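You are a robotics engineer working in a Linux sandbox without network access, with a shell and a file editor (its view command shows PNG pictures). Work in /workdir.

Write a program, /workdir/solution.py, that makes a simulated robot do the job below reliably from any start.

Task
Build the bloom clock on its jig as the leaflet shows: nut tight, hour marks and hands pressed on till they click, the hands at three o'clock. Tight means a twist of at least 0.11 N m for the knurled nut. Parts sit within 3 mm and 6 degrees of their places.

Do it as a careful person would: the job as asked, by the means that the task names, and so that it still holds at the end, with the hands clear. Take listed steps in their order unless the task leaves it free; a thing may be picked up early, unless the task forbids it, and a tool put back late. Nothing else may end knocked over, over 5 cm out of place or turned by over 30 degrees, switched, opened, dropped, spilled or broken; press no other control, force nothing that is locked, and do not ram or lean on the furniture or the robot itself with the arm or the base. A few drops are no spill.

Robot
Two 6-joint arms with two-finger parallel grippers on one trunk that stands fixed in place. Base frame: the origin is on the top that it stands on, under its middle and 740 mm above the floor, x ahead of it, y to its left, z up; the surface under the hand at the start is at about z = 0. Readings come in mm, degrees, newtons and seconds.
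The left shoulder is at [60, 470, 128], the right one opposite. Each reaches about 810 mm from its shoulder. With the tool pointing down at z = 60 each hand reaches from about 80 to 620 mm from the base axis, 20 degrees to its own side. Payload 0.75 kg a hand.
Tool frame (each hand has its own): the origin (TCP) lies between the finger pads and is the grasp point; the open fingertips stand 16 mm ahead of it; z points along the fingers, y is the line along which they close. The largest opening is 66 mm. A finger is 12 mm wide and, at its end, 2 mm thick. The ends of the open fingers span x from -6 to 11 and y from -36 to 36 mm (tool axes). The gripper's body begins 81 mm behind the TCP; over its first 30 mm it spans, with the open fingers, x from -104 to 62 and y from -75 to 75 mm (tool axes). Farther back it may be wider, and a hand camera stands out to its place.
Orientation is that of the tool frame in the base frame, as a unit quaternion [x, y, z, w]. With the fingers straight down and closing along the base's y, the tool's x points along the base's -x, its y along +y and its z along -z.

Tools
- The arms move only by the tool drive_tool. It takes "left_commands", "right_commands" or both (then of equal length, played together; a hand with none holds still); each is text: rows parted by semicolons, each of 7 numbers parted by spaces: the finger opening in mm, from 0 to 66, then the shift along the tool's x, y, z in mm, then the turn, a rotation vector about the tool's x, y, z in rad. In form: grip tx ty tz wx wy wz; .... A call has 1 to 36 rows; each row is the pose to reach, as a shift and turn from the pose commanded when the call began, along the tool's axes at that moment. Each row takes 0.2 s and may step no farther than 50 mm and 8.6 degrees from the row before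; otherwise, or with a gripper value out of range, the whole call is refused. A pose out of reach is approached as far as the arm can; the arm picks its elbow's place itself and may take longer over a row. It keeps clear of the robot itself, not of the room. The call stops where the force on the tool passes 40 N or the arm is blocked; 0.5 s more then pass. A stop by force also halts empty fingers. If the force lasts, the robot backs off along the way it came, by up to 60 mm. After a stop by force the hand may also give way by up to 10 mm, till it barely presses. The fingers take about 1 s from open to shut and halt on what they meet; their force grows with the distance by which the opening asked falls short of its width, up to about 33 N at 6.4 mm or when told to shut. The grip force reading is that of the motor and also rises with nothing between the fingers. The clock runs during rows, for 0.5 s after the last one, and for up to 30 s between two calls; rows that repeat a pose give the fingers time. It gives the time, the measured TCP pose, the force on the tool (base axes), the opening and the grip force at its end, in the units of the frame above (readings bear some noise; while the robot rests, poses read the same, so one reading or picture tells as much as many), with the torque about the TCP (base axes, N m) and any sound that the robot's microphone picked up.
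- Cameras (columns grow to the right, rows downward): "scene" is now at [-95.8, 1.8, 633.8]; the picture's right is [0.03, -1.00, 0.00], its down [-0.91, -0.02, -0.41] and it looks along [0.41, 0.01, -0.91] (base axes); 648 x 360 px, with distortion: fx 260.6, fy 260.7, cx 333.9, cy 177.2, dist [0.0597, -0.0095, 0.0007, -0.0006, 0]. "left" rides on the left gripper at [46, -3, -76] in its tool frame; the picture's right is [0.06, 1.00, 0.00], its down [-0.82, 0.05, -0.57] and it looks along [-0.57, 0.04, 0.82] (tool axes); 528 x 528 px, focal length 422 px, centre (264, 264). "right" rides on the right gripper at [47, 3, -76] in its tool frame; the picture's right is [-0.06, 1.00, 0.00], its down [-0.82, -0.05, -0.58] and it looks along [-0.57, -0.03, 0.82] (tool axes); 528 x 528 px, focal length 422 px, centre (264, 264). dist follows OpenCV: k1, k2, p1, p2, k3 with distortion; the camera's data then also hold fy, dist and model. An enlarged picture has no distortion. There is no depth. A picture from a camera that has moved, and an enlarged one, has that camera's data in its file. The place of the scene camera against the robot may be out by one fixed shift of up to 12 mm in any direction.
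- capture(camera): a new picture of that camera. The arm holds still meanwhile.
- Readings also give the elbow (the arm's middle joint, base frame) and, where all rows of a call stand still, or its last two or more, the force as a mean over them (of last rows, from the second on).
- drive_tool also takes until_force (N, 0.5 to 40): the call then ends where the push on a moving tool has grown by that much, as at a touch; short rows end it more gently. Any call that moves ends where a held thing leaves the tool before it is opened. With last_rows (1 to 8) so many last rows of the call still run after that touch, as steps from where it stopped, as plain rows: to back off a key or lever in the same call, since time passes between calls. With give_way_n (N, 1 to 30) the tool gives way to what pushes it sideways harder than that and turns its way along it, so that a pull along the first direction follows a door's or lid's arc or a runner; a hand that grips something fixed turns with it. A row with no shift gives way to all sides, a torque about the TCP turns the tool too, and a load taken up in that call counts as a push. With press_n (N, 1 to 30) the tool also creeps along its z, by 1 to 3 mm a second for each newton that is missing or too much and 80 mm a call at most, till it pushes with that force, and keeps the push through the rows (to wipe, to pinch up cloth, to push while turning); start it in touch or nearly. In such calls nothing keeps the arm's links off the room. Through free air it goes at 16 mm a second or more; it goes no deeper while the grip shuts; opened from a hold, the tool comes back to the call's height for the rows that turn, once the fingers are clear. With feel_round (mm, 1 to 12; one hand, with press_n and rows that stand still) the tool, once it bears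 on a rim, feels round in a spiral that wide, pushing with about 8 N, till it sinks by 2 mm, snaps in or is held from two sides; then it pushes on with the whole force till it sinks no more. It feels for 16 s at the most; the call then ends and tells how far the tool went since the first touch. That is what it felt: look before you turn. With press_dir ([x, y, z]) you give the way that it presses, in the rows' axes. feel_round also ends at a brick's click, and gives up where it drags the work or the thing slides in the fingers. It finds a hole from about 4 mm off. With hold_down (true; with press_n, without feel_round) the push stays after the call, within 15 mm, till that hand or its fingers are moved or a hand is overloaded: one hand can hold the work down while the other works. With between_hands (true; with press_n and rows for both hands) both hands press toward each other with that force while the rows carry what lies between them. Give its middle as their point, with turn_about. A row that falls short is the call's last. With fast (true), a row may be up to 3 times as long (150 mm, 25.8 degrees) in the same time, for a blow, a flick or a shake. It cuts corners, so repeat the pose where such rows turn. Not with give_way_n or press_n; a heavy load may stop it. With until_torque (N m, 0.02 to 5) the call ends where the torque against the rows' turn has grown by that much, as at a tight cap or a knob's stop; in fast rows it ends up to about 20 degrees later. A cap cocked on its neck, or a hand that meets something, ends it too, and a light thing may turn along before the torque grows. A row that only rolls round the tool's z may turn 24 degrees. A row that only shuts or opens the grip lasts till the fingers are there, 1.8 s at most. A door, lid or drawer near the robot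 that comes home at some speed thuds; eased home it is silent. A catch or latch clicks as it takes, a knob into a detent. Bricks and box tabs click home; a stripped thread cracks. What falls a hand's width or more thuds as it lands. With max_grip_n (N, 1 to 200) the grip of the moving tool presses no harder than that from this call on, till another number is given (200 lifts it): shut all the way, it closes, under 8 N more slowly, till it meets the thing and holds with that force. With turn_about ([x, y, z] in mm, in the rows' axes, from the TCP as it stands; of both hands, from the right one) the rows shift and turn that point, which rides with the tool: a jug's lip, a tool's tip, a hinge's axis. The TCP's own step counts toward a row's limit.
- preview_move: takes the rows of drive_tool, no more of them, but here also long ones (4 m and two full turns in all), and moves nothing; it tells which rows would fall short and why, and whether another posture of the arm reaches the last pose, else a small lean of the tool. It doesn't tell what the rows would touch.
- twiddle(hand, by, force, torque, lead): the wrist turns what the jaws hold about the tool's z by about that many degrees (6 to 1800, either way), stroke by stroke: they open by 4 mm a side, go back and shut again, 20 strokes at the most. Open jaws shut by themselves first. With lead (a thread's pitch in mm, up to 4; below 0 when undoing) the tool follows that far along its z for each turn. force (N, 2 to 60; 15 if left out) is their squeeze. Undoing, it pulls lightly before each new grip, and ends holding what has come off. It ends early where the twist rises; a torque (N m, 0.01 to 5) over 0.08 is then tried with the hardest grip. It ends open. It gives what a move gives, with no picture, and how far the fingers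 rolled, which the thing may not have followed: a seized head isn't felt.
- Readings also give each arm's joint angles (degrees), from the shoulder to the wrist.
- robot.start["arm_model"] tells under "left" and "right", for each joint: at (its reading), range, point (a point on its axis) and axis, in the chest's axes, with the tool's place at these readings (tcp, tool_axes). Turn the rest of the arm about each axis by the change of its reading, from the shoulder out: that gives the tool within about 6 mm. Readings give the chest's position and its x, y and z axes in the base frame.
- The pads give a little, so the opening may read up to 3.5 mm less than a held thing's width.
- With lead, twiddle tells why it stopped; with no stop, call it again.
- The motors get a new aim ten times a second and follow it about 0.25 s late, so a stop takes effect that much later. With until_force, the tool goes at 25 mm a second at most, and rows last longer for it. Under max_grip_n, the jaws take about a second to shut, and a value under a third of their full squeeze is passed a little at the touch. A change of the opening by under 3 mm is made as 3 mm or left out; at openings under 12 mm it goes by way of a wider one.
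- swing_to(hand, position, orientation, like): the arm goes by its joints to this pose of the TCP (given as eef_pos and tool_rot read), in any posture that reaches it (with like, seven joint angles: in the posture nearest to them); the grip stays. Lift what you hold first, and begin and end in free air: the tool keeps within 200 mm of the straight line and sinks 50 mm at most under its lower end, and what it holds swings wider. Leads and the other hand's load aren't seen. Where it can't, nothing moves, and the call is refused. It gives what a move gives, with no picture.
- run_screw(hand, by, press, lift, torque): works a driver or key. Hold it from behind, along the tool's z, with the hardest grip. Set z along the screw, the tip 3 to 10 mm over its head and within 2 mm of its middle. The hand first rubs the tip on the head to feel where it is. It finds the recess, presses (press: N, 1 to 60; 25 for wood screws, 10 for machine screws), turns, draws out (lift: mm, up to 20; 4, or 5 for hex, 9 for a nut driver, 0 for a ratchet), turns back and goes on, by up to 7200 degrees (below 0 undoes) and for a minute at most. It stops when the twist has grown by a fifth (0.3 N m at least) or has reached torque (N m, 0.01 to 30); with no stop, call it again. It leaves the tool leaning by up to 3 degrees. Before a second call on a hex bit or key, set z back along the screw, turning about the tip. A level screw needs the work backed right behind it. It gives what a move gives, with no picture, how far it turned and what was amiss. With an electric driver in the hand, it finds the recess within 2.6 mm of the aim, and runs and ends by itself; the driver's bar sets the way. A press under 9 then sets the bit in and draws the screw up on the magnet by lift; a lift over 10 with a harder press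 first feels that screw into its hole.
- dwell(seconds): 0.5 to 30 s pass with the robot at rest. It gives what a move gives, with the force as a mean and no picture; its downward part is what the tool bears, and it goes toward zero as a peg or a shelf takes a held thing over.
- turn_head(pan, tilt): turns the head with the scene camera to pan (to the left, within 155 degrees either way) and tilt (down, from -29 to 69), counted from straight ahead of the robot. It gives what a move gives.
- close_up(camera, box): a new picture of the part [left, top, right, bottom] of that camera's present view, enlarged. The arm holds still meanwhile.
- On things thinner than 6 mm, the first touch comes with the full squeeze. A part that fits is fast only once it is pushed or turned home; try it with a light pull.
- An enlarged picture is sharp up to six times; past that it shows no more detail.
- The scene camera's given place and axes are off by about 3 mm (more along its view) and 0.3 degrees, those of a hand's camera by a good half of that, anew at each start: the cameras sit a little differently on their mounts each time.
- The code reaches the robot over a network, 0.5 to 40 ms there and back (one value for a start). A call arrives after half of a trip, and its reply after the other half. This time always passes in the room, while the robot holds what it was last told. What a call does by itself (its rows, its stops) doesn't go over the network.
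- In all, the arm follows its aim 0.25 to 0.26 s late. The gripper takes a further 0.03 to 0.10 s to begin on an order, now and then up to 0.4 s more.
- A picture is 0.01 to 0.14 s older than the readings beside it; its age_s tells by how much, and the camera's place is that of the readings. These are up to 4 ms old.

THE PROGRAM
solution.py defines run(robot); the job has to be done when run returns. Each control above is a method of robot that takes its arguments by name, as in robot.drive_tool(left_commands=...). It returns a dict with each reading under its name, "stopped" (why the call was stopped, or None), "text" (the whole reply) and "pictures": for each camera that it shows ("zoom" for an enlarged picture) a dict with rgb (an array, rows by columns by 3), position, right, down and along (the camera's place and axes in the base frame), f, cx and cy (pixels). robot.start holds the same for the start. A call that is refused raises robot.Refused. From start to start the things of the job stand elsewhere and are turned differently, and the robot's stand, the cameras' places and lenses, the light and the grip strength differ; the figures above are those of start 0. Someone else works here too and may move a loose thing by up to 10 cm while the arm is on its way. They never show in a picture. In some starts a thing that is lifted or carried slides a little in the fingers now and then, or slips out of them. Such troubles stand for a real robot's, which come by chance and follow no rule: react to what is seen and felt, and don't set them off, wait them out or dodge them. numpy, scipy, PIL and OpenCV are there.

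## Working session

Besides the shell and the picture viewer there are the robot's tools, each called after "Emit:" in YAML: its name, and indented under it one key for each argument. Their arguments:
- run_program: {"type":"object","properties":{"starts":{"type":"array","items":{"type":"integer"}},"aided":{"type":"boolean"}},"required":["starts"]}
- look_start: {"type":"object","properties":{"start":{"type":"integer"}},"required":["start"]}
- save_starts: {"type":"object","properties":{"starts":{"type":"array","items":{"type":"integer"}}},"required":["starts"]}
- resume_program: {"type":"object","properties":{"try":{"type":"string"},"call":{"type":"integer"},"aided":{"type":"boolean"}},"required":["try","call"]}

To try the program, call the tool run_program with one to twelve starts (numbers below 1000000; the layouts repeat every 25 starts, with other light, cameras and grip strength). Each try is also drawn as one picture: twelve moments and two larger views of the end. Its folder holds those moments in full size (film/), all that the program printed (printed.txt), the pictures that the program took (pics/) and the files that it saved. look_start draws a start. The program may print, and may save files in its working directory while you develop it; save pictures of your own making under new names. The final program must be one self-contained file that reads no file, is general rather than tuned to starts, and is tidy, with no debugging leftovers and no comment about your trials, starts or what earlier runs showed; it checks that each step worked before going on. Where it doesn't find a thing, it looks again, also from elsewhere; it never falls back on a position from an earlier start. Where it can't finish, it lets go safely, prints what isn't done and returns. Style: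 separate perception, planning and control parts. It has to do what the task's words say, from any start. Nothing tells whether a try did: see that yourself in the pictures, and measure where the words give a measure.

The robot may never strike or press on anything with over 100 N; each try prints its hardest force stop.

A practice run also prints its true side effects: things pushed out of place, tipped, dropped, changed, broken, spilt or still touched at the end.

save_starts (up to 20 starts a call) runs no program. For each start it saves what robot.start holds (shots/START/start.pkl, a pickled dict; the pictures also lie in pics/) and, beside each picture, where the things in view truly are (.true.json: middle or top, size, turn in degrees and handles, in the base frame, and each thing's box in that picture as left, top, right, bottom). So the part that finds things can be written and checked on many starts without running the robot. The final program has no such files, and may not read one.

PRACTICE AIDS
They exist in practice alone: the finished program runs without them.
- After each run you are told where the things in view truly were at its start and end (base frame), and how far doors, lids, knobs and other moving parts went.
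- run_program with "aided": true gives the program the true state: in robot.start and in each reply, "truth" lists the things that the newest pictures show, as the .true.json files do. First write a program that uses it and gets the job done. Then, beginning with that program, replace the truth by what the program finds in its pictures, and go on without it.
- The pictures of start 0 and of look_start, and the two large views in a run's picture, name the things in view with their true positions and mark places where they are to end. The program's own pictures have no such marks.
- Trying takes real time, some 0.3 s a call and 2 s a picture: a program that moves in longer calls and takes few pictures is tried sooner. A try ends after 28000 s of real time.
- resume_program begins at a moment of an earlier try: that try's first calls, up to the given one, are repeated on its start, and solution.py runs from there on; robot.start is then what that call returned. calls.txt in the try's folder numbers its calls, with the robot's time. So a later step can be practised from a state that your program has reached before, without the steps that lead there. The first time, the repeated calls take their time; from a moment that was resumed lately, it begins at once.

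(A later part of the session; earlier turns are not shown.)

```bash
cd /workdir; cat src/a_head.py src/b_dims.py src/c_geometry.py src/d_view.py
```

```text
"""Builds the bloom clock on its jig.

Lengths are in mm, angles in degrees, forces in N. Poses are 4 x 4 matrices in the base frame.
The parts of this file: dimensions, geometry, perception, calibration, planning, control, the job.
"""
from collections import namedtuple
from contextlib import suppress
from functools import lru_cache, partial
from heapq import heapify, heappop, heappush
from itertools import product

import cv2
import numpy as np
from scipy.optimize import least_squares
from scipy.spatial.transform import Rotation

# ======================================================================================
# Dimensions of the robot and of the kit
# ======================================================================================

SHOULDER = {"left": np.array([60.0, 470.0, 128.0]), "right": np.array([60.0, -470.0, 128.0])}
JOINT_SENSE = {"left": np.array([-1, 1, 1, -1, 1, -1]), "right": np.ones(6)}
UPPER_ARM = np.array([59.55, 0.0, 300.0])
FOREARM = 300.0
WRIST_TO_TCP = 200.0
# The ranges in which the joints are used; the elbow and the wrist always stay bent.
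JOINT_LOW = np.array([-120, -90, 38, -110, 20, -172])
JOINT_HIGH = np.array([150, 66, 168, 110, 120, 172])
# The back of the right elbow has to stay on this side of the wall.
ELBOW_LEAST_Y = -542.0
WIDE_OPEN = 66.0
CAMERA_PLACE = {"left": np.array([46.44, -2.77, -76.1]), "right": np.array([46.44, 2.77, -76.1])}
FINGERTIP_Z = 16.0
FINGERTIPS, FINGER_CORNER = np.array([3.45, 0.0, FINGERTIP_Z]), np.array([-1.4, 0.0, FINGERTIP_Z])
# Sections of a finger: height over its end, least and most x, inner and outer y beyond half the opening.
FINGER = np.array([[0, -1.6, 8.5, -0.2, 1.2], [70, -28, 27, 7, 30], [92, -20, 20, 7, 30]])
# The rest of a hand as boxes in its tool frame: rail, camera, bracket, wrist.
HAND_BOXES = [((-42, -78, -105), (30, 78, -74)), ((20, -14, -102), (62, 14, -74)),
              ((-106, -31, -148), (-30, 31, -92)), ((-45, -33, -235), (35, 33, -100))]
LINK_RADIUS = 40.0

# The part of the table on which the kit may lie.
BENCH_LOW, BENCH_HIGH = np.array([-10.0, -660.0]), np.array([680.0, 350.0])
LEAFLET_HALF_WIDTH, LEAFLET_HEIGHT, LEAFLET_LEAN = 215.0, 270.0, 33.0
BOARD_HALF, BOARD_TOP = (57.0, 92.5), 12.0
BOARD_POST = np.array([0.0, -74.5, 0.0])

# The jig's frame lies on the table under its middle, with x toward twelve o'clock.
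JIG_RADIUS, JIG_TOP = 95.0, 12.0
JIG_SCREWS = np.array([[0, 62.1, 13.0], [0, -62.1, 13.0]])
POST_CIRCLE, POST_RADIUS, POST_TOP = 84.0, 5.0, 58.8
# The jig is screwed to the bench. In its frame: the wall, and the next work place with the corner of its leaflet.
WALL_Y, NEIGHBOUR_Y, NEIGHBOUR_LEAFLET = -541.0, 400.0, np.array([165.0, 455.0, 0.0])
NEST_OUTER, NEST_INNER, NEST_GAP, NEST_FLOOR, NEST_TOP = 33.9, 28.75, 14.2, 40.0, 48.5

FACE_RADIUS = 90.0
FACE_THICKNESS = 6.0
FACE_REST_RADIUS, FACE_REST_TOP = 48.0, 45.0
# The face's frame lies in its painted side, with x toward twelve o'clock.
HOUR_HOLES = np.array([[74 * np.cos(hour * np.pi / 6), -74 * np.sin(hour * np.pi / 6), 0] for hour in range(12)])
RING_RADII = {"large mark": (4.4, 6.0), "small mark": (2.9, 4.5)}
HOUR_SIZE = ["small mark" if hour % 3 else "large mark" for hour in range(12)]

# How pink the painting is near the rim, every half hour from twelve on, as on the leaflet.
PINKNESS = np.array([0, 0, 1, 1, 1, 1, 1, 8, 3, 3, 7, 9, 7, 0, 1, 0, 2, 4, 6, 3, 0, 1, 0, 0])

# A part's frame lies in the middle of its foot, with z up its axis; a clock hand points along x.
Part = namedtuple("Part", "kind frame")
# The round pieces of each part, as (radius, height) of their edges from the foot up.
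PIECES = {
    "small mark": [[(1.7, 0), (2.7, 1), (2.7, 5)], [(6.5, 5), (6.5, 12.8), (5.3, 14)]],
    "large mark": [[(3.2, 0), (4.2, 1), (4.2, 5)], [(9.5, 5), (9.5, 12.8), (8.3, 14)]],
    "washer": [[(12.7, 0), (13, 0.3), (13, 2.7), (12.7, 3)]],
    "nut": [[(11, 0), (11, 8.5), (10.5, 9)]],
    "hour hand": [[(6.97, 0), (6.97, 7.55), (6.53, 8)]],
    "minute hand": [[(6.97, 0), (6.97, 7.55), (6.53, 8)]],
    "movement": [[(4, 16), (4, 32.7), (3, 34.7)], [(2.5, 34.7), (2.5, 42.6), (1.9, 43.3)], [(1.5, 43.3), (1.5, 49.3), (0.9, 50)]],
}
BORE = {"washer": 4.45, "nut": 4.33, "hour hand": 2.69, "minute hand": 1.67}
BLADE_LENGTH = {"hour hand": 47.0, "minute hand": 66.0}
BLADE_HALF_WIDTH = {"hour hand": 5.45, "minute hand": 4.0}
MARKS = ("small mark", "large mark")
ROUND = (*MARKS, "washer", "nut")
PRESSED = (*MARKS, *BLADE_LENGTH)
# Where a part is gripped: its width there, the height of that piece's middle, how far down the fingertips
# may reach, and the squeeze.
Grip = namedtuple("Grip", "width middle lowest squeeze")
GRIPS = {"small mark": Grip(13, 9.5, 6.8, 200), "large mark": Grip(19, 9.5, 6.8, 200), "washer": Grip(26, 1.5, 0.7, 6),
         "nut": Grip(22, 4.5, 2.2, 200), "hour hand": Grip(14, 4, 2.6, 200), "minute hand": Grip(14, 4, 2.6, 200),
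         "movement": Grip(8, 25, 20, 200)}
CASE_HALF, CASE_TOP = 28.0, 16.0
MARK_PIN = 5.0
# The heights over its seat at which a part meets something that it has to slip into or onto, and how true it must be there.
GATES = {"small mark": [(5.0, 0.35)], "large mark": [(5.0, 0.35)], "movement": [(8.5, 0.35)], "washer": [(34.0, 1.0), (18.7, 0.4)],
         "nut": [(25.0, 1.0), (9.7, 0.4)], "hour hand": [(15.0, 0.6), (8.3, 0.3)], "minute hand": [(7.0, 0.3)]}
# How high over its seat a part comes to rest before it is pressed or screwed on.
LOOSE_HEIGHT = {"small mark": 1.0, "large mark": 1.0, "movement": 0.0, "washer": 0.0, "nut": 6.1, "hour hand": 1.0, "minute hand": 1.0}
# The heights of the seats over the movement's foot.
SEAT_HEIGHT = {"washer": 16.0, "nut": 25.0, "hour hand": 35.0, "minute hand": 43.3}
FACE_HEIGHT = NEST_FLOOR + 25.0
NUT_TWIST, THREAD_PITCH = 0.22, 1.0
# The nut takes the face along by about this much as it comes tight.
FACE_LEAD = 0.8
WASHER_REST = 21.0



# ======================================================================================
# Geometry and arm kinematics
# ======================================================================================

UP = np.array([0.0, 0.0, 1.0])
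TOOL_DOWN = np.diag([-1.0, 1.0, -1.0])


class Trouble(Exception):
    """A step did not work out."""


class Stopped(Trouble):
    """An arm was stopped on its way."""


def rot_x(degrees):
    c, s = np.cos(np.radians(degrees)), np.sin(np.radians(degrees))
    return np.array([[1, 0, 0], [0, c, -s], [0, s, c]])


def rot_y(degrees):
    c, s = np.cos(np.radians(degrees)), np.sin(np.radians(degrees))
    return np.array([[c, 0, s], [0, 1, 0], [-s, 0, c]])


def rot_z(degrees):
    c, s = np.cos(np.radians(degrees)), np.sin(np.radians(degrees))
    return np.array([[c, -s, 0], [s, c, 0], [0, 0, 1]])


def pose(position=(0, 0, 0), rotation=None):
    matrix = np.eye(4)
    matrix[:3, 3] = position
    if rotation is not None:
        matrix[:3, :3] = rotation
    return matrix


def inverse(frame):
    return pose(-frame[:3, 3] @ frame[:3, :3], frame[:3, :3].T)


def apply(frame, points):
    return np.asarray(points, float) @ frame[:3, :3].T + frame[:3, 3]


def shifted(frame, shift):
    return pose(frame[:3, 3] + shift, frame[:3, :3])


def nudge(vector):
    """The pose given by three shifts and a rotation vector in degrees."""
    return pose(vector[:3], cv2.Rodrigues(np.radians(np.asarray(vector[3:], float)))[0])


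def turn_vector(rotation):
    return np.degrees(Rotation.from_matrix(rotation).as_rotvec())


def unit(vector):
    return vector / np.maximum(np.linalg.norm(vector, axis=-1, keepdims=True), 1e-9)


def wrap(degrees, period=360.0):
    return (degrees + period / 2) % period - period / 2


def heading(vector):
    return np.degrees(np.arctan2(vector[1], vector[0]))


def angle_between(a, b):
    return np.degrees(np.arccos(np.clip(unit(np.asarray(a, float)) @ unit(np.asarray(b, float)), -1, 1)))


def swing_onto(a, b):
    """The least rotation that takes direction a to direction b."""
    return nudge(np.r_[0, 0, 0, unit(np.cross(a, b)) * angle_between(a, b)])[:3, :3]


def flat_distance(a, b):
    return float(np.hypot(a[0] - b[0], a[1] - b[1]))


def circle(radius, height=0.0, count=48):
    angles = np.arange(count) * 2 * np.pi / count
    return np.c_[radius * np.cos(angles), radius * np.sin(angles), np.full(count, height)]


def box_corners(low, high):
    return np.array(list(product(*zip(low, high))), float)


def middle_of(part):
    return apply(part.frame, GRIPS[part.kind].middle * UP)


def tilt_of(frame):
    return angle_between(frame[:3, 2], UP)


def levelled(part):
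    """A round part's frame, turned about its axis so that its y is level; other parts stay as they are."""
    if part.kind not in ROUND:
        return part
    return Part(part.kind, pose(part.frame[:3, 3], rot_z(heading(part.frame[:3, 2])) @ rot_y(tilt_of(part.frame))))


def family(kind):
    return kind.split()[-1]


def same_part(one, other):
    return family(one.kind) == family(other.kind) and flat_distance(middle_of(one), middle_of(other)) < 8


def backed(tool, distance):
    return tool @ pose([0, 0, -distance])


def blend(start, end, share):
    """The pose that lies this share of the straight way from start to end."""
    turn = turn_vector(start[:3, :3].T @ end[:3, :3])
    return shifted(start @ nudge(np.r_[0, 0, 0, turn * share]), (end[:3, 3] - start[:3, 3]) * share)


def arm_chain(base, joints):
    """Elbow, wrist and tool pose for six joint angles; an arm's base is the fixed frame at its shoulder."""
    waist = base[:3, :3] @ rot_z(joints[0])
    elbow = base[:3, 3] + waist @ rot_y(joints[1]) @ UPPER_ARM
    forearm = waist @ rot_y(joints[1] + joints[2])
    wrist = elbow + FOREARM * forearm[:, 2]
    tool = forearm @ rot_z(joints[3]) @ rot_y(joints[4]) @ rot_z(joints[5])
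    return elbow, wrist, pose(wrist + WRIST_TO_TCP * tool[:, 2], tool)


def tool_pose(base, joints):
    return arm_chain(base, joints)[2]


def joints_for(base, tool):
    """The joint angles, elbow up and wrist bent down, that reach a tool pose; None if it is too far away."""
    tool = inverse(base) @ tool
    wrist = tool[:3, 3] - WRIST_TO_TCP * tool[:3, 2]
    upper, span = np.linalg.norm(UPPER_ARM), np.linalg.norm(wrist)
    if not abs(upper - FOREARM) < span < upper + FOREARM:
        return None
    crank = np.degrees(np.arctan2(UPPER_ARM[0], UPPER_ARM[2]))
    at_shoulder = np.degrees(np.arccos((upper ** 2 + span ** 2 - FOREARM ** 2) / (2 * upper * span)))
    at_elbow = np.degrees(np.arccos((upper ** 2 + FOREARM ** 2 - span ** 2) / (2 * upper * FOREARM)))
    arm = [heading(wrist), angle_between(wrist, UP) - at_shoulder - crank, 180 - at_elbow + crank]
    hand = (rot_z(arm[0]) @ rot_y(arm[1] + arm[2])).T @ tool[:3, :3]
    return np.array(arm + [heading(hand[:, 2]), angle_between(hand[:, 2], UP), heading([-hand[2, 0], hand[2, 1]])])


def joint_axes(base, joints):
    """A point on each joint's axis, and each axis."""
    elbow, wrist, tool = arm_chain(base, joints)
    waist = base[:3, :3] @ rot_z(joints[0])
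    forearm = waist @ rot_y(joints[1] + joints[2]) @ rot_z(joints[3])
    points = np.array([base[:3, 3], base[:3, 3], elbow, wrist, wrist, wrist])
    return points, np.array([waist[:, 2], waist[:, 1], waist[:, 1], forearm[:, 2], forearm[:, 1], tool[:3, 2]])


def joint_torques(base, joints, point, force):
    """What a force at a point of the hand does to each joint, in N m."""
    points, axes = joint_axes(base, joints)
    return (np.cross(point - points, force) * axes).sum(1) / 1000


def levers(base, joints):
    """How far, in metres, the weight of the forearm and hand lies from each joint, as that joint feels it."""
    elbow, wrist, tool = arm_chain(base, joints)
    at_hand = joint_torques(base, joints, wrist + 100 * tool[:3, 2], -UP)
    return at_hand + joint_torques(base, joints, (elbow + wrist) / 2, -UP) * [0, 1, 1, 0, 0, 0]


def tool_turn(yaw, pitch=0.0):
    """Fingers down, the camera looking toward a heading; a pitch over 0 raises the camera's side."""
    return rot_z(yaw) @ TOOL_DOWN @ rot_y(pitch)

# ======================================================================================
# Perception: pictures
# ======================================================================================

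def stated_frame(picture):
    """The camera pose that comes with a picture."""
    axes = np.c_[picture["right"], picture["down"], picture["along"]]
    return pose(picture["position"], Rotation.from_matrix(axes).as_matrix())


class View:
    """A picture together with the pose of its camera."""

    def __init__(self, picture, frame):
        self.rgb = np.asarray(picture["rgb"], np.float32)
        self.size = np.array(self.rgb.shape[1::-1])
        self.focal = np.array([picture["f"], picture.get("fy", picture["f"])], float)
        self.centre = np.array([picture["cx"], picture["cy"]], float)
        self.lens = picture.get("dist")
        self.stated = stated_frame(picture)
        self.frame = frame
        self.covers = []
        self.channels = {}

    @property
    def eye(self):
        return self.frame[:3, 3]

    def depth(self, points):
        return (np.asarray(points, float) - self.eye) @ self.frame[:3, 2]

    def scale(self, point):
        """Pixels per mm at a point."""
        return self.focal[0] / max(self.depth(point), 1.0)

    def project(self, points):
        local = (np.asarray(points, float) - self.eye) @ self.frame[:3, :3]
        flat = local[..., :2] / np.maximum(local[..., 2:], 1.0)
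        if self.lens is not None:
            square = np.minimum((flat ** 2).sum(-1, keepdims=True), 4.0)
            flat = flat * (1 + self.lens[0] * square + self.lens[1] * square ** 2)
        return flat * self.focal + self.centre

    def shows(self, pixels, margin=0.0):
        return np.all((pixels > margin) & (pixels < self.size - margin), axis=-1)

    def hidden(self, points, covers=None):
        """Which points lie within the outline of a convex body: by default of a finger or what else is in the way."""
        pixels, result = self.project(points), np.zeros(len(points), bool)
        for corners in self.covers if covers is None else covers:
            hull = cv2.convexHull(self.project(corners).astype(np.float32))[:, 0]
            sides = np.roll(hull, -1, 0) - hull
            result |= np.all(((pixels[:, None] - hull) * sides[:, ::-1] * [-1, 1]).sum(2) > 0, axis=1)
        return result

    def ray(self, pixels):
        flat = (np.asarray(pixels, float) - self.centre) / self.focal
        return unit(np.concatenate([flat, np.ones_like(flat[..., :1])], -1)) @ self.frame[:3, :3].T

    def on_plane(self, pixels, height):
        ray = self.ray(pixels)
        return self.eye + ray * (height - self.eye[2]) / ray[..., 2:]

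    def sample(self, image, pixels, border=cv2.BORDER_REPLICATE):
        """Values of an image at a two-dimensional array of pixels."""
        pixels = np.clip(pixels - 0.5, -1e4, 1e4).astype(np.float32)
        return cv2.remap(image, pixels[..., 0], pixels[..., 1], cv2.INTER_LINEAR, borderMode=border)

    def flatten(self, image, frame, half, per_mm):
        """An image as it lies in the xy plane of a frame: rows along x, columns along y."""
        steps = np.arange(-round(half * per_mm), round(half * per_mm) + 1) / per_mm
        x, y = np.meshgrid(steps, steps, indexing="ij")
        shrink = self.scale(frame[:3, 3]) / per_mm
        if shrink > 1.5:
            image = cv2.GaussianBlur(image, (0, 0), 0.4 * shrink)
        return self.sample(image, self.project(apply(frame, np.stack([x, y, 0 * x], -1))), cv2.BORDER_CONSTANT)

    def paint_over(self, corners, colour, spare):
        """Blots out a convex body, and so many pixels round it."""
        hull = cv2.convexHull(self.project(corners).astype(np.int32))
        cv2.fillConvexPoly(self.rgb, hull, colour)
        cv2.polylines(self.rgb, [hull], True, colour, 2 * spare + 1)
        self.channels = {}

    def channel(self, *weights):
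        """A weighted sum of red, green and blue."""
        if weights not in self.channels:
            self.channels[weights] = self.rgb @ np.array(weights, np.float32)
        return self.channels[weights]


def finger_covers(opening, margin=0.5):
    """The corners of both fingers in the tool frame, a little enlarged."""
    corners = np.concatenate([box_corners((least - margin, inner - margin, FINGERTIP_Z - height + margin),
                                          (most + margin, outer + margin, FINGERTIP_Z - height + margin))
                              for height, least, most, inner, outer in FINGER[:2]]) + [0, opening / 2, 0]
    return [corners, corners * [1, -1, 1]]


def peak(scores):
    """Where an array is highest, counted from its middle to a part of a cell, and how high."""
    row, column = np.unravel_index(np.argmax(scores), scores.shape)
    place = np.array([row, column], float)
    for axis, line, index in ((0, scores[:, column], row), (1, scores[row], column)):
        if 0 < index < len(line) - 1:
            before, at, after = line[index - 1:index + 2]
            place[axis] += 0.5 * (before - after) / min(before - 2 * at + after, -1e-9)
    return place - (np.array(scores.shape) - 1) / 2, float(scores[row, column])


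def brightness(view):
    return view.channel(0.33, 0.34, 0.33)


def darkness(view):
    return view.channel(-0.33, -0.34, -0.33)


def woodness(view):
    return view.channel(1, 0, -1.1)


def goldness(view):
    return view.channel(0, 1, -1.55)


def redness(view):
    return view.channel(1, -1.6, 0)


def tealness(view):
    return view.channel(-1.3, 0.7, 0.3)


def yellow_share(view):
    """Near 0 on the table, about 0.5 on wood and over 0.7 on gold."""
    return 1 - (view.rgb[..., 2] + 2) / (view.rgb[..., 0] + 2)


def table_colour(rgb):
    """The colour of what is grey in a picture that is mostly table."""
    pixels = np.asarray(rgb, np.float32)[::4, ::4].reshape(-1, 3)
    pixels = pixels[pixels.min(1) > 0.6 * np.percentile(pixels[pixels > 0], 70)]
    return np.median(pixels[pixels.min(1) > 0.72 * pixels.max(1)], 0)


def ring_kernel(inner, outer, surround, per_mm):
    """Responds to a ring that is brighter than the band round it."""
    steps = np.arange(-int((outer + surround + 1) * per_mm), int((outer + surround + 1) * per_mm) + 1) / per_mm
    radius = np.hypot(*np.meshgrid(steps, steps))

    def band(low, high):
        weight = np.clip((radius - low) * per_mm + 0.5, 0, 1) * np.clip((high - radius) * per_mm + 0.5, 0, 1)
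        return weight / weight.sum()

    return (band(inner, outer) - band(outer, outer + surround)).astype(np.float32)


def box_kernel(half, surround, turn, per_mm, front_only=False):
    """Responds to a turned rectangle that is brighter than the band round it, or than that before and beside it."""
    reach = int((np.hypot(*half) + 1.5 * surround) * per_mm)
    x, y = np.meshgrid(*[np.arange(-reach, reach + 1) / per_mm] * 2, indexing="ij")
    along, across, _ = np.moveaxis(np.stack([x, y, 0 * x], -1) @ rot_z(turn), -1, 0)
    outside = np.maximum(np.abs(along) - half[0], np.abs(across) - half[1])
    inner, outer = (np.clip((edge - outside) * per_mm + 0.5, 0, 1) for edge in (0, surround))
    band = (outer - inner) * ((along < half[0]) | (not front_only))
    return (inner / inner.sum() - band / band.sum()).astype(np.float32)


def overhead(views, low, high, per_mm):
    """Joins pictures from one place into one that looks straight down on the table, whose grey is made 100."""
    eye, size = views[0].eye, ((np.asarray(high) - low) * per_mm).astype(int)
    picture = {"position": eye, "right": [0, -1, 0], "down": [-1, 0, 0], "along": -UP, "f": per_mm * eye[2],
               "cx": (high[1] - eye[1]) * per_mm, "cy": (high[0] - eye[0]) * per_mm, "rgb": np.zeros((*size, 3))}
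    joined = View(picture, stated_frame(picture))

    def to_pixels(view):
        lens = [[view.focal[0], 0, view.centre[0] - 0.5], [0, view.focal[1], view.centre[1] - 0.5], [0, 0, 1]]
        return lens @ view.frame[:3, :3].T

    for view in views:
        warp, shape = to_pixels(joined) @ np.linalg.inv(to_pixels(view)), tuple(size[::-1].tolist())
        inside = cv2.warpPerspective(np.pad(np.ones(view.size[::-1] - 8, np.uint8), 4), warp, shape, flags=cv2.INTER_NEAREST)
        joined.rgb[inside > 0] = cv2.warpPerspective(view.rgb, warp, shape)[inside > 0]
    joined.rgb *= 100 / table_colour(joined.rgb)
    return joined
```

```bash
cd /workdir; cat src/m_arm.py src/n_cameras.py src/p_rig.py
```

```text
# ======================================================================================
# Control: one arm
# ======================================================================================

class Link:
    """Passes calls on to the robot, and counts the clicks that it hears."""

    def __init__(self, robot):
        self.robot, self.start, self.clicks = robot, robot.start, 0

    def call(self, name, **arguments):
        try:
            reply = getattr(self.robot, name)(**arguments)
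        except self.robot.Refused as refusal:
            raise Trouble(f"the robot refused a call: {refusal}") from None
        self.clicks += any("heard" in line and ("snap" in line or "click" in line) for line in reply["text"].splitlines())
        return reply


class Arm:
    """Drives one arm in true coordinates, allowing for its joints' offsets, sag, friction and softness."""

    STIFFNESS = np.array([2.9, 4.6, 6.0, 0.95, 2.15, 0.25])  # N m for each degree that a joint trails its aim
    SAG = np.array([0, 1.67, 0.81, 4.25, 1.17, 0])  # degrees for each metre of lever
    FRICTION = np.array([0.13, 0.41, 0.39, 0.15, 0.21, 0.14])  # degrees that a moving joint trails by
    LOAD_FRICTION = np.array([0, 0.84, 0, 0, 0, 0])  # and so many more for each metre of lever

    def __init__(self, link, side):
        self.link, self.side = link, side
        self.stated_base = self.base = pose(SHOULDER[side])
        self.offsets = np.zeros(6)
        self.take(link.start)
        self.aim = self.read.copy()
        self.grip = WIDE_OPEN
        self.sticking = np.zeros((2, 6))  # degrees by which each joint has turned out to stick beyond that, either way

    def take(self, reply):
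        self.reply = reply
        self.stated = pose(reply[self.side + "_eef_pos"], Rotation.from_quat(reply[self.side + "_tool_rot"]).as_matrix())
        self.read = joints_for(self.stated_base, self.stated)
        self.opening = reply[self.side + "_opening"]

    @property
    def joints(self):
        return self.read + self.offsets

    @property
    def tool(self):
        return tool_pose(self.base, self.joints)

    def aim_for(self, joints, sense=0):
        """The aim that holds true joint angles, or that just brings each joint there in a sense (-1, 0 or 1)."""
        lever = levers(self.base, joints)
        return joints - self.offsets - self.SAG * lever + sense * (self.FRICTION + self.LOAD_FRICTION * np.abs(lever))

    def bias_for(self, joints, point, force):
        """What has to be added to the aim, in a posture, for a point of the tool frame to push with a force."""
        return joint_torques(self.base, joints, apply(tool_pose(self.base, joints), point), force) / self.STIFFNESS

    def rates(self, point):
        """How a point that rides with the hand moves for a degree of each joint, one row for each."""
        points, axes = joint_axes(self.base, self.joints)
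        return np.radians(np.cross(axes, point - points))

    def rows(self, aims):
        back, rows = inverse(tool_pose(self.stated_base, self.aim)), []
        for aim in aims:
            step = back @ tool_pose(self.stated_base, aim)
            rows.append(" ".join(f"{value:.6f}" for value in (self.grip, *step[:3, 3], *np.radians(turn_vector(step[:3, :3])))))
        return "; ".join(rows)

    def reaches(self, tool):
        """Whether the robot lets the hand come to a pose, with a little to spare; it may not, near the arm's own base."""
        if flat_distance(tool[:3, 3], self.base[:3, 3]) > 260:
            return True
        joints = joints_for(self.base, shifted(tool, 3 * unit((self.base - tool)[:3, 3] * [1, 1, 0]) - 2 * UP))
        aims = [*np.linspace(self.aim, self.aim_for(raised(self.base, joints, 200)), 6), self.aim_for(joints)]
        return f" {len(aims)} (row" not in self.link.call("preview_move", **{self.side + "_commands": self.rows(aims)})["text"]

    def drive(self, aims, **options):
        drive_together({self: aims}, **options)

    def rest(self):
        """Makes the place where the arm is its aim, whatever it was told before."""
        self.aim = self.aim_for(self.joints)
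        goal = tool_pose(self.stated_base, self.aim)
        self.take(self.link.call("swing_to", hand=self.side, position=goal[:3, 3].tolist(),
                                 orientation=Rotation.from_matrix(goal[:3, :3]).as_quat().tolist(),
                                 like=np.insert(self.aim * JOINT_SENSE[self.side], 2, 0).tolist()))

    def aims_through(self, postures, start=None):
        """Aims that bring the arm through postures, one for each row, and leave it at ease in the last."""
        steps = np.diff([self.joints if start is None else start, *postures], axis=0)
        aims = [self.aim_for(joints, np.clip(step / 0.01, -1, 1)) for joints, step in zip(postures, steps)]
        return aims + aims[-1:] + [self.aim_for(postures[-1])]

    def follow(self, way, stride=42.0):
        """Goes by its joints through some postures, starting and stopping gently at each."""
        postures = []
        for start, end in zip([self.joints, *way], way):
            length, turn = leg_size(self.base, start, end)
            postures += [start + share * (end - start) for share in gentle_shares(max(length / stride, turn / 7.0))]
        self.drive(self.aims_through(postures))

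    def slide(self, goal, stride=8.0):
        """Takes the tool straight to a pose."""
        self.drive(self.aims_through(plan_slide(self.base, self.tool, goal, stride)))

    def jog(self, change, point):
        """Turns some joints by a little and keeps the others still; learns from where a point of the tool frame gets to."""
        before, sense = apply(self.tool, point), np.sign(change)
        goal, turned = self.joints + change, np.flatnonzero(change)
        entries = (sense[turned] > 0).astype(int), turned
        urge = np.zeros(6)
        urge[turned] = sense[turned] * self.sticking[entries]
        self.drive([self.aim_for(goal, sense) + urge] * 2 + [self.aim_for(goal) + urge / 2])
        rates = self.rates(before)[turned]
        lacking = change[turned] - np.linalg.lstsq(rates.T, apply(self.tool, point) - before, rcond=None)[0]
        self.sticking[entries] = np.clip(self.sticking[entries] + 0.6 * sense[turned] * lacking, -0.1, 0.35)

    def settle(self, point, target, within, short, way=None):
        """Brings a point of the tool frame onto a line through a target, and between two distances short of it.

        Unless another way is given, the line is that along which the shoulder alone moves the point.
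        """
        middle, slack = np.mean(short), np.ptp(short) / 2
        for attempt in range(18):
            here = apply(self.tool, point)
            rates = self.rates(here)
            line = unit(rates[1] if way is None else way)
            along = (target - here) @ line - middle
            aside = target - here - (along + middle) * line
            ease = 1 + max(0, attempt - 5) / 10
            along *= abs(along) > slack * ease
            if np.linalg.norm(aside) < within * ease and not along:
                return
            if attempt == 8:
                self.rest()
                continue
            change = np.array([0, along / (rates[1] @ line), 0, 0, 0, 0])
            rates -= np.outer(rates @ line, line)
            self.jog(change + fewest_joints(rates, aside - change @ rates, 0.7 * within), point)
        raise Trouble("an arm does not come to rest where it should")

    def sink(self, depth):
        """Lowers the hand by the shoulder alone; it bears on what it meets with about 1 N for each mm that is left."""
        aims = [self.bearing_down(share * depth) for share in gentle_shares(depth / 3)]
        self.drive(aims + aims[-1:])

    def shake(self, radius):
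        """Takes the hand twice round a small level circle while it bears down lightly."""
        fine = np.array([1, 0, 0, 1, 1, 0])
        turns = circle(radius, 0, 8)[:, :2] @ np.linalg.pinv(self.rates(self.tool[:3, 3])[:, :2] * fine[:, None])
        urge = self.FRICTION * np.clip((turns - np.roll(turns, 1, 0)) / 0.01, -1, 1)
        self.drive(list(self.bearing_down(1.5) + turns + urge) * 2 + [self.bearing_down(1.5)])

    def bearing_down(self, depth):
        """The aim at which the hand follows by so many mm if what it bears on gives way."""
        shoulder = np.eye(6)[1]
        return self.aim_for(self.joints - depth / self.rates(self.tool[:3, 3])[1, 2] * shoulder, shoulder)

    def relax(self):
        self.drive([self.aim_for(self.joints)])

    def push(self, point, force, depth):
        """Pushes down with a point of the tool frame, ever harder up to a force, and eases off."""
        base, bias = self.bearing_down(depth), self.bias_for(self.joints, point, -force * UP)
        self.drive([base + share * bias for share in (0.2, 0.4, 0.6, 0.8, 1, 1, 1, 0.5, 0)])
        trace("push", None, None, force=force, F=self.reply[self.side + "_wrist_force"], p=apply(self.tool, point))

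    def roll_to(self, angle, **options):
        """Rolls the hand about its own axis, to an angle of the last joint."""
        count = int(abs(angle - self.aim[5]) / (12 if options else 22)) + 1
        self.drive([np.r_[self.aim[:5], value] for value in np.linspace(self.aim[5], angle, count + 1)[1:]], **options)

    def twist(self, torque):
        """Rolls on by small steps till the hand twists this hard; gives the hardest twist that it felt."""
        felt = 0.0
        for _ in range(40):
            self.drive([self.aim + max(torque - felt, 0.08) / self.STIFFNESS[5] * np.eye(6)[5]] * 3)
            felt = max(felt, -np.dot(self.reply[self.side + "_ft_torque"], self.tool[:3, 2]))
            trace("twist", None, None, q=self.joints[5], tq=self.reply[self.side + "_ft_torque"])
            if felt >= torque:
                break
        return felt

    def set_grip(self, opening, squeeze=200):
        self.grip = opening
        self.drive([self.aim] * 2, max_grip_n=squeeze)


def short_steps(aims):
    """The same aims for each arm, with more between them wherever a row would be too long."""
    lines = {arm: np.array([arm.aim, *rows]) for arm, rows in aims.items()}
    sizes = []
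    for arm, line in lines.items():
        tools = [tool_pose(arm.stated_base, aim) for aim in line]
        steps = [inverse(before) @ after for before, after in zip(tools, tools[1:])]
        turns = np.where(np.abs(np.diff(line[:, :5], axis=0)).max(1) < 1e-9, 23.0, 8.2)
        sizes.append([max(np.linalg.norm(step[:3, 3]) / 48, np.linalg.norm(turn_vector(step[:3, :3])) / most) for step, most in zip(steps, turns)])
    counts = np.max(sizes, 0).astype(int) + 1
    return {arm: [aim for before, after, count in zip(line, line[1:], counts) for aim in np.linspace(before, after, count + 1)[1:]]
            for arm, line in lines.items()}


def drive_together(aims, **options):
    """Sends joint aims, one for each row, to one arm or to both."""
    aims = short_steps(aims)
    link, count = next((arm.link, len(rows)) for arm, rows in aims.items())
    for first in range(0, count, 36):
        parts = {arm: rows[first:first + 36] for arm, rows in aims.items()}
        reply = link.call("drive_tool", **{arm.side + "_commands": arm.rows(rows) for arm, rows in parts.items()}, **options)
        for arm, rows in parts.items():
            arm.take(reply)
            arm.aim = np.array(rows[-1])
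        if reply["stopped"] or "out of reach" in reply["text"]:
            for arm in aims:
                arm.rest()
        if reply["stopped"]:
            raise Stopped(f"an arm was stopped: {reply['stopped']}")


# ======================================================================================
# Control: the cameras
# ======================================================================================

class Cameras:
    """Takes pictures, takes the colour cast out of them and gives them their true camera poses."""

    def __init__(self, link, arms, calibration):
        self.link, self.arms, self.calibration = link, arms, calibration
        self.last = dict(link.start["pictures"])
        self.casts = {name: table_colour(picture["rgb"]) for name, picture in self.last.items()}

    def view_of(self, name, picture):
        if name == "scene":
            view = View(picture, stated_frame(picture) @ self.calibration.mounts[name])
        else:
            arm = self.arms[name]
            view = View(picture, arm.tool @ self.calibration.mounts[name])
            view.covers = [apply(arm.tool, corners) for corners in finger_covers(arm.opening)]
        view.rgb *= self.casts[name].mean() / self.casts[name]
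        return view

    def whole(self, name):
        self.last[name] = self.link.call("capture", camera=name)["pictures"][name]
        return self.present(name)

    def present(self, name):
        """How a camera stands now, with its last whole picture."""
        return self.view_of(name, self.last[name])

    def enlarged(self, name, corner, size):
        box = [int(round(value)) for value in (*corner, *(corner + size))]
        return self.view_of(name, self.link.call("close_up", camera=name, box=box)["pictures"]["zoom"])

    def close(self, name, point, radius):
        """An enlarged picture of a ball round a point."""
        present = self.present(name)
        size = present.size * np.clip(2 * radius * present.scale(point) / present.size[1], 1 / 6, 1)
        return self.enlarged(name, np.clip(present.project(point) - size / 2, 0, present.size - size), size)

    def survey(self):
        """The whole bench from the scene camera, pieced together from enlarged pictures."""
        whole = self.whole("scene")
        places = box_skin((*BENCH_LOW, 0), (*BENCH_HIGH, 0), 20)
        pixels = np.clip(whole.project(places), 1, whole.size - 1)
        size = whole.size * max(0.52 * whole.focal[0] / whole.size[0], 1 / 6)
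        tiles = []
        for cell in np.unique((pixels - pixels.min(0)) // (size - 8), axis=0):
            tile = self.enlarged("scene", np.clip(pixels.min(0) + cell * (size - 8) - 4, 0, whole.size - size), size)
            grid = np.stack(np.meshgrid(*(np.arange(4.0, length - 4, 4) for length in tile.size)), -1)
            same = whole.sample(whole.rgb, whole.project(tile.eye + 500 * tile.ray(grid)))
            tile.rgb *= np.median(same / np.maximum(tile.sample(tile.rgb, grid), 1))
            tiles.append(tile)
        return overhead(tiles, BENCH_LOW, BENCH_HIGH, 1.5)


# ======================================================================================
# Control: arms and cameras together
# ======================================================================================

class Rig:
    """The robot with what it knows of itself and of the bench."""

    def __init__(self, robot):
        self.link = Link(robot)
        self.arms = {side: Arm(self.link, side) for side in SHOULDER}
        self.calibration = Calibration({side: arm.stated[:3, :3].T @ stated_frame(robot.start["pictures"][side])[:3, :3]
                                        for side, arm in self.arms.items()})
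        self.cameras = Cameras(self.link, self.arms, self.calibration)
        self.bench = Bench()

    def travel(self, arm, goal, held=None, keep=25.0):
        """Takes an arm to a posture, round all that is known to stand on the bench."""
        if goal is None:
            raise Trouble("a pose is out of reach")
        way = plan_way(self.bench.solids(), arm.base, arm.joints, goal, max(arm.opening, arm.grip), held, keep)
        if way:
            arm.follow(way)

    def park(self, arm):
        if np.abs(arm.joints - park_posture(arm.base)).max() > 8:
            self.travel(arm, park_posture(arm.base))

    def make_way(self, arm=None):
        """Parks each arm but this one."""
        for other in self.arms.values():
            if other is not arm:
                self.park(other)

    def set_up(self):
        """Finds out where the fixed things stand and how the arms and cameras truly sit."""
        self.calibration.forget()
        self.adopt_calibration()
        for arm in self.arms.values():
            arm.rest()
            self.park(arm)
            self.sight_fingertips(arm)
        self.link.call("turn_head", pan=-17, tilt=56)
        self.calibrate_scene()
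        if self.bench.face_rest is None:
            self.bench.face_rest = pose(self.bench.face[:3, 3] * [1, 1, 0])
        self.survey_fixtures()
        for arm in self.arms.values():
            self.calibrate(arm, 8)
        if flat_distance(self.locate_face()[1][:3, 3], self.bench.face[:3, 3]) > 2:
            raise Trouble("the face has been moved")
        self.survey_fixtures()

    def survey_fixtures(self):
        view, bench = self.cameras.survey(), self.bench
        bench.leaflet, bench.jig = find_leaflet(view), find_jig(view)
        if bench.leaflet is None or bench.jig is None:
            raise Trouble("the jig or the leaflet is not to be seen")
        bench.board = find_board(view, bench.jig)
        bench.loose = find_parts(view, bench)

    def survey(self):
        """Looks over the bench anew; parts that were seen closely, or that are hidden now, are kept in mind."""
        self.make_way()
        view, bench = self.cameras.survey(), self.bench
        board = find_board(view, bench.jig)
        bench.board = bench.board if board is None else board
        bench.loose = merged(bench, find_parts(view, bench), view.eye)
        trace("survey", None, None, n=[sum(part.kind == kind for part in bench.loose) for kind in PIECES], board=board if board is None else [*board[:2, 3], heading(board[:3, 0])])

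    def adopt_calibration(self):
        for side, arm in self.arms.items():
            arm.base, arm.offsets = self.calibration.bases[side], self.calibration.offsets[side]

    def calibrate_scene(self, levels=(FACE_THICKNESS, FACE_REST_TOP + FACE_THICKNESS)):
        """Shows the face to the scene camera; its painted side lies at one of these heights."""
        view, face = self.locate_face()
        self.calibration.add_face(face, min(levels, key=lambda level: abs(level - face[2, 3])))
        self.add_sighting("scene", view.stated, inverse(view.frame) @ face)

    def add_sighting(self, camera, stated, seen):
        self.calibration.add_sighting(camera, stated, seen)
        self.calibration.solve()
        self.adopt_calibration()
        self.bench.face = self.calibration.faces[-1]

    def locate_face(self):
        """A picture of the scene camera, and the face's pose in it."""
        for height in (FACE_REST_TOP + FACE_THICKNESS, FACE_THICKNESS):
            middle = spot_face(self.cameras.whole("scene"), [280, 0, height], 300)
            if middle is not None:
                view, guess = self.cameras.close("scene", middle, 115), pose(middle)
                variants = face_variants(view, guess, np.arange(-45, 45, 1.5), scales=(0.97, 1, 1.03))
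                face = fit_face(view, search_face(view, guess, 20, variants))
                face = face if face is None else face_upright(view, face)
                if face is not None:
                    return view, face
        raise Trouble("the face is not to be seen")

    def sight_fingertips(self, arm):
        views = [self.cameras.close(arm.side, apply(arm.tool, FINGERTIPS + [0, side * arm.opening / 2, 0]), 16) for side in (-1, 1)]
        for view in views:
            view.covers = []
        tool, share, _ = fit_outline(views, partial(finger_outline, arm.opening), arm.tool, (3, 3, 3, 0, 0, 0), (4, 2.5, 1.2, 0.6, 0.3))
        if share > 0.7:
            self.calibration.add_fingertips(arm.side, apply(inverse(views[0].frame) @ tool, FINGERTIPS))

    def calibrate(self, arm, count):
        """Shows the face to a hand's camera from several postures, keeping well clear while little is known."""
        known = sum(sighting.camera == arm.side for sighting in self.calibration.sightings)
        for joints in plan_face_looks(self.bench.solids(), arm.base, self.bench.face, count, 65 if known < 3 else 35):
            with suppress(Trouble):
                self.travel(arm, joints, keep=50 if known < 3 else 30)
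                known += self.sight_face(arm, known < 2)
        self.park(arm)
        if known < 4:
            raise Trouble(f"the {arm.side} hand's camera does not make out the face")

    def sight_face(self, arm, rough):
        guess = self.bench.face
        view = self.cameras.close(arm.side, guess[:3, 3], 150 if rough else 110)
        middle = spot_face(view, guess[:3, 3], 100)
        if middle is None:
            return False
        turn = swing_onto(guess[:3, 3] - view.eye, middle - view.eye)
        guess = pose(view.eye + turn @ (guess[:3, 3] - view.eye), turn @ guess[:3, :3])
        variants = face_variants(view, guess, np.arange(-9, 9.1, 1.5), (-6, -3, 0, 3, 6), np.arange(0.88, 1.13, 0.03))
        face = fit_face(view, search_face(view, guess, 15, variants))
        if face is not None:
            self.add_sighting(arm.side, arm.read, inverse(view.frame) @ face)
        return face is not None
```

```bash
cd /workdir; cat src/q_hand.py src/r_pair.py
```

```text
# ======================================================================================
# Control: taking and placing parts with one hand
# ======================================================================================

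class Hand:
    """Picks parts up and sets them down, measuring them with its own camera on the way."""

    def __init__(self, rig, side):
        self.rig, self.side, self.arm, self.bench = rig, side, rig.arms[side], rig.bench
        self.held = None

    @property
    def part(self):
        """The held part in the base frame."""
        return Part(self.held.kind, self.arm.tool @ self.held.frame)

    def hold(self, part):
        self.held = squared(Part(part.kind, inverse(self.arm.tool) @ part.frame))

    def height_over(self, seat):
        return self.part.frame[2, 3] - seat[2, 3]

    def travel(self, joints):
        self.rig.make_way(self.arm)
        self.rig.travel(self.arm, joints, self.held)

    def close_view(self, point, radius):
        view = self.rig.cameras.close(self.side, point, radius)
        if self.held is not None:
            view.covers += [apply(self.part.frame, body) for body in bodies_of(self.held.kind)]
        return view

    def view_of(self, part, spare):
        corners = apply(part.frame, np.concatenate(bodies_of(part.kind)))
        middle = (corners.min(0) + corners.max(0)) / 2
        return self.rig.cameras.close(self.side, middle, np.linalg.norm(corners - middle, axis=1).max() + spare)

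    def look_at(self, point, distance, avoid=(), best_pitch=0):
        """Brings the camera to where it sees a point; tells whether there is such a place."""
        for _, tool in plan_looks(self.bench.solids(), self.arm.base, point, distance, 50, avoid, best_pitch):
            if self.arm.reaches(tool):
                self.arm.grip = 50.0
                self.travel(posture(self.arm.base, tool))
                return True
        return False

    def examine(self, part):
        """How a loose part lies, as seen from near by; None if it is not made out."""
        sights = []
        while len(sights) < 2 and self.look_at(middle_of(part), 185, sights):
            sights.append(self.arm.tool[:3, :3] @ SIGHT)
            view = self.view_of(part, 12)
            found = measure_loose(view, part)
            trace("examine", view, found, part=part)
            if found is not None:
                return found
        return None

    def pick(self, part, grasps):
        """Takes a part by the first of some grasps that can be had, and lifts it clear; tells whether there was one."""
        arm = self.arm
        grasp = next((grasp for _, grasp in grasps if arm.reaches(part.frame @ grasp.tool)), None)
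        if grasp is None:
            return False
        arm.grip = grasp.opening
        self.travel(posture(arm.base, backed(part.frame @ grasp.tool, HOVER)))
        view = self.view_of(part, 6)
        seen = measure_part(view, [part], 4, 0.0 if abs(part.frame[2, 2]) > 0.97 else 2.0)
        trace("hover", view, seen, part=part, lean=angle_between(arm.tool[:3, 2], -UP), pitch=angle_between(grasp.tool[:3, 2], -UP))
        self.bench.replace(part, None)
        if seen is None:
            raise Trouble(f"the {part.kind} is no longer where it was")
        tool = seen.frame @ grasp.tool
        arm.slide(backed(tool, 3))
        arm.settle(FINGERTIPS, apply(tool, FINGERTIPS), 0.45, (-0.7, 0.7), tool[:3, 2])
        self.hold(seen)
        arm.set_grip(0, GRIPS[part.kind].squeeze)
        trace("gripped", None, None, opening=arm.opening, off=apply(inverse(tool) @ arm.tool, FINGERTIPS) - FINGERTIPS)
        arm.slide(shifted(arm.tool, HOVER * UP))
        return True

    def measure_held(self):
        """Finds out how the part lies between the fingers; tells whether that is about as was thought."""
        part = self.part
        if not -4.5 < self.arm.opening - GRIPS[part.kind].width < 2:
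            raise Trouble(f"the {part.kind} is not between the fingers")
        view = self.view_of(part, 8)
        seen = measure_in_fingers(view, part, self.arm.tool[:3, 1])
        trace("held", view, seen, part=part)
        if seen is None:
            raise Trouble(f"the {part.kind} has slipped")
        self.hold(seen)
        change = inverse(part.frame) @ self.part.frame
        return np.linalg.norm(change[:3, 3]) < 2 and np.linalg.norm(turn_vector(change[:3, :3])) < 4

    def seat_among(self, seats):
        """The best of some seats for the part as it is held, if it can be brought to any."""
        return plan_seating(self.bench.solids(), self.arm.base, self.held, seats, 0.8)[1]

    def hover(self, seats):
        """Carries the part to over the best of some seats, and tells which that is."""
        seat = self.seat_among(seats)
        if seat is None:
            raise Trouble(f"the {self.held.kind} can't be brought to its place as it is held")
        self.travel(posture(self.arm.base, hover_over(seat @ inverse(self.held.frame), GATES[self.held.kind][0][0] + 14)))
        return seat

    def set_down(self, seats, measure=True):
        """Lays the part on the table."""
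        seat = self.hover(seats)
        if measure:
            with suppress(Trouble):
                self.measure_held()
        self.arm.slide(shifted(seat @ inverse(self.held.frame), 4 * UP))
        self.arm.sink(max(self.height_over(seat), 0))
        self.bench.loose.append(self.let_go())

    def lower(self, seat):
        """Threads the part into or onto what takes it, and lets it down as far as it goes without force."""
        arm, kind = self.arm, self.held.kind
        # What the camera judges least well is how far away a thing is, so further tries aim beyond and short.
        for beyond in (0.0, 0.6, -0.6):
            goal = shifted(seat, beyond * unit(arm.tool[:3, :3] @ SIGHT * [1, 1, 0]))
            for height, within in GATES[kind]:
                if self.height_over(seat) > height or height == GATES[kind][-1][0]:
                    arm.slide(shifted(goal @ inverse(self.held.frame), (height + 3) * UP))
                    arm.settle(self.held.frame[:3, 3], goal[:3, 3] + height * UP, within, (0.6, 6))
            if self.ease_in(seat):
                return
            arm.slide(shifted(arm.tool, 4 * UP))
            if not self.measure_held():
                break
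        raise Trouble(f"the {kind} does not go into its place")

    def ease_in(self, seat):
        """Lets the part down by short steps, and shakes it where it sticks; tells whether it has gone in."""
        kind, shakes = self.held.kind, [0.9, 0.5]
        gate, rest = GATES[kind][-1][0], LOOSE_HEIGHT[kind]
        for _ in range(10):
            before = self.height_over(seat)
            step = before - max(min(before, gate) - 5, rest - 1.5)
            self.arm.sink(step)
            trace("sunk", None, None, off=self.part.frame[:3, 3] - seat[:3, 3])
            if flat_distance(self.part.frame[:3, 3], seat[:3, 3]) > 2.2:
                return False
            if self.height_over(seat) < rest + 1.3:
                return True
            if self.height_over(seat) > before - step + 2.2:
                if not shakes:
                    break
                self.arm.shake(shakes.pop())
        return kind in PRESSED and self.height_over(seat) < gate - 2.4

    def press(self, point, clicks, forces):
        """Presses down with a point of the tool frame, no harder than it takes to hear one more click than so many."""
        for force in forces:
            if self.rig.link.clicks == clicks:
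                self.arm.push(point, force, 2.0)

    def tap(self, part, clicks):
        """Presses with the fingertips on the top of a part that is not held."""
        arm, top = self.arm, apply(part.frame, PIECES[part.kind][-1][-1][1] * UP)
        arm.grip = 7.0 if part.kind in BORE else 2.0
        tool = plan_tap(self.bench.solids(self.bench.fitted[-1:]), arm.base, top, arm.grip)
        self.travel(posture(arm.base, shifted(tool, HOVER * UP)))
        arm.slide(shifted(tool, 4 * UP))
        arm.settle(FINGER_CORNER, top, 0.5, (0.6, 8))
        arm.sink(apply(arm.tool, FINGER_CORNER)[2] - top[2] + 1)
        trace("tap", None, None, off=apply(arm.tool, FINGER_CORNER) - top, opening=arm.opening)
        self.press(FINGER_CORNER, clicks, (15, 22, 28))
        arm.slide(shifted(arm.tool, HOVER * UP))

    def see_seated(self, part):
        """A part that should be in its seat, as it is seen from near by; None if it is not there."""
        for avoid in ((), [self.arm.tool[:3, :3] @ SIGHT]):
            if self.look_at(middle_of(part), 170, avoid):
                view = self.view_of(part, 8)
                seen = measure_part(view, ways_to_turn(part), 5, held=True)
                trace("seated", view, seen, part=part)
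                if seen is not None and flat_distance(seen.frame[:3, 3], part.frame[:3, 3]) < 2.5:
                    return seen
        return None

    def let_go(self):
        """Opens the fingers and draws back; gives the part as it was left."""
        part, self.held = self.part, None
        self.arm.relax()
        self.arm.set_grip(min(max(self.arm.opening, GRIPS[part.kind].width) + RELEASE, WIDE_OPEN))
        self.arm.slide(backed(self.arm.tool, HOVER))
        return part

    def stand_over(self, point, height, roll=None):
        """Brings the fingertips, straight down, to this high over a point."""
        outward = tool_turn(heading(point - self.arm.base[:3, 3]))
        joints = posture(self.arm.base, pose(point + (height + FINGERTIP_Z) * UP, outward))
        self.travel(joints if joints is None or roll is None else np.r_[joints[:5], roll])

    def grip_nut(self, nut):
        """Takes hold of the nut on its thread, with the wrist wound back; gives the nut as it is seen."""
        arm = self.arm
        arm.roll_to(-150)
        view = self.view_of(nut, 6)
        seen = measure_part(view, [nut], 4, 1.0, held=True)
        trace("nut", view, seen, part=nut)
        if seen is None:
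            raise Trouble("the nut is not to be seen on its thread")
        tips = seen.frame[:3, 3] + 3.5 * UP
        if np.linalg.norm(apply(arm.tool, FINGERTIP_Z * UP) - tips) > 5:
            arm.slide(pose(tips + (FINGERTIP_Z + 2) * UP, arm.tool[:3, :3]))
        arm.settle(FINGERTIP_Z * UP, tips, 0.5, (-0.8, 0.8), UP)
        arm.set_grip(0)
        return seen

    def turn_nut(self, nut, seat):
        """Gives the nut one stroke, and the final twist if it comes down on the face; gives it and whether it is tight."""
        arm, tight = self.arm, False
        nut = self.grip_nut(nut)
        begun = arm.joints[5]
        arm.drive([arm.bearing_down(1.5)])
        try:
            arm.roll_to(150, until_torque=0.07)
        except Stopped:
            height = nut.frame[2, 3] - seat[2, 3] - (arm.joints[5] - begun) / 360 * THREAD_PITCH
            trace("met", None, None, h=height)
            if height < 1.2:
                arm.drive([arm.bearing_down(1.0)])
                tight = arm.twist(NUT_TWIST) > 0.85 * NUT_TWIST
            else:
                arm.roll_to(max(arm.aim[5] - 120, -165))
        nut = Part("nut", shifted(nut.frame, (begun - arm.joints[5]) / 360 * THREAD_PITCH * UP))
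        arm.relax()
        arm.set_grip(GRIPS["nut"].width + RELEASE)
        return nut, tight

    def recover(self):
        """Gets clear after a mishap, and finds out whether anything is still between the fingers."""
        arm = self.arm
        if self.held is None and arm.grip == 0:
            arm.set_grip(min(arm.opening + RELEASE + 3, WIDE_OPEN))
        if arm.tool[2, 3] < 150:
            arm.follow([raised(arm.base, arm.joints, arm.tool[2, 3] + 45)], 10)
        if self.held is not None and arm.opening < 2:
            self.held = None
            arm.set_grip(30)


# ======================================================================================
# Control: carrying the face with both hands
# ======================================================================================

class Pair:
    """Carries the face level between the open fingers of both hands, which press lightly on its rim."""

    SQUEEZE = 7.0

    def __init__(self, rig):
        self.rig, self.bench, self.arms = rig, rig.bench, rig.arms
        self.frame = self.face = self.origin = self.bearings = None
        self.bite = self.gap = self.squeeze = 0.0

    def move(self, frame, gap=0.0, squeeze=SQUEEZE, stride=10.0):
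        """Takes the frame that the hands stand round to a new pose, changing their gap and their squeeze on the way."""
        step = inverse(self.frame) @ frame
        shares = gentle_shares(max(np.linalg.norm(step[:3, 3]) / stride, np.linalg.norm(turn_vector(step[:3, :3])) / 2.5,
                                   abs(gap - self.gap) / 3, abs(squeeze - self.squeeze) / 2))
        aims = {}
        for side, arm in self.arms.items():
            postures, biases = [], []
            for share in (0, *shares):
                between = blend(self.frame, frame, share)
                postures.append(joints_for(arm.base, between @ tool_at_rim(self.bearings[side], self.bite, self.gap + share * (gap - self.gap))))
                if postures[-1] is None:
                    raise Trouble("a pose is out of reach")
                inward = -between[:3, :3] @ rot_z(self.bearings[side])[:, 0]
                biases.append(arm.bias_for(postures[-1], rim_point(self.bite), inward * (self.squeeze + share * (squeeze - self.squeeze))))
            aims[arm] = list(arm.aims_through(postures[1:], postures[0]) + np.array(biases[1:] + biases[-1:] * 2))
        self.frame, self.gap, self.squeeze = frame, gap, squeeze
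        drive_together(aims)

    def look(self):
        """Notes the face's pose as the scene camera sees it, if it is about where it is thought to be."""
        guess = self.face
        view = self.rig.cameras.close("scene", guess[:3, 3], 110)
        face = fit_face(view, search_face(view, guess, 8, face_variants(view, guess, np.arange(-4.5, 5, 1.5), (-4, 0, 4))), 5)
        trace("face", view, face, off=None if face is None else face[:3, 3] - guess[:3, 3], turn=None if face is None else turn_vector(face[:3, :3] @ guess[:3, :3].T), z=None if face is None else face[2, 3])
        if face is None:
            raise Trouble("the face is not where it should be")
        self.face = face

    def take(self, seat):
        """Closes both hands on the face's rim."""
        self.face = self.bench.face
        self.origin = pose(self.face[:3, 3], rot_z(heading(self.face[:3, 0])))
        self.bite, self.gap, self.squeeze = np.clip(self.origin[2, 3] - FACE_THICKNESS - 3, 0, 10), RIM_GAP, 0.0
        bases = {side: arm.base for side, arm in self.arms.items()}
        self.bearings = plan_rim_hold(self.bench.solids(face=False), bases, self.origin, seat, self.bite)
        self.frame = shifted(self.origin, 40 * UP)
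        for side, arm in self.arms.items():
            arm.grip = RIM_OPENING
            self.rig.travel(arm, posture(arm.base, self.frame @ tool_at_rim(self.bearings[side], self.bite, RIM_GAP)))
        self.look()
        if flat_distance(self.face[:3, 3], self.origin[:3, 3]) > 3:
            raise Trouble("the face has been moved")
        self.move(self.origin, RIM_GAP, 0)
        self.move(self.origin, 0, 0)
        self.move(self.origin)
        self.face = self.origin

    def carry(self, goal, stride=10.0):
        self.move(goal @ inverse(self.face) @ self.frame, stride=stride)
        self.face = goal

    def bring_to(self, goal, within, stride=10.0):
        """Moves the face till it is seen at a pose."""
        for _ in range(6):
            self.carry(goal, stride)
            self.look()
            if flat_distance(self.face[:3, 3], goal[:3, 3]) < within and np.linalg.norm(turn_vector(self.face[:3, :3] @ goal[:3, :3].T)) < 1 + within / 2:
                return

    def lift(self, height):
        self.carry(shifted(self.face, (height - self.face[2, 3]) * UP))

    def let_go(self):
        self.move(self.frame, 0, 0)
        self.move(self.frame, RIM_GAP, 0)
        self.move(shifted(self.frame, 40 * UP), RIM_GAP, 0)

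    def recover(self):
        """After a mishap, puts the face back where it was taken."""
        if self.squeeze > 0:
            if flat_distance(self.face[:3, 3], self.origin[:3, 3]) > 5:
                self.lift(FACE_HEIGHT + 60)
                self.carry(shifted(self.origin, (FACE_HEIGHT + 60 - self.origin[2, 3]) * UP), 20)
            self.carry(self.origin)
            self.let_go()
```

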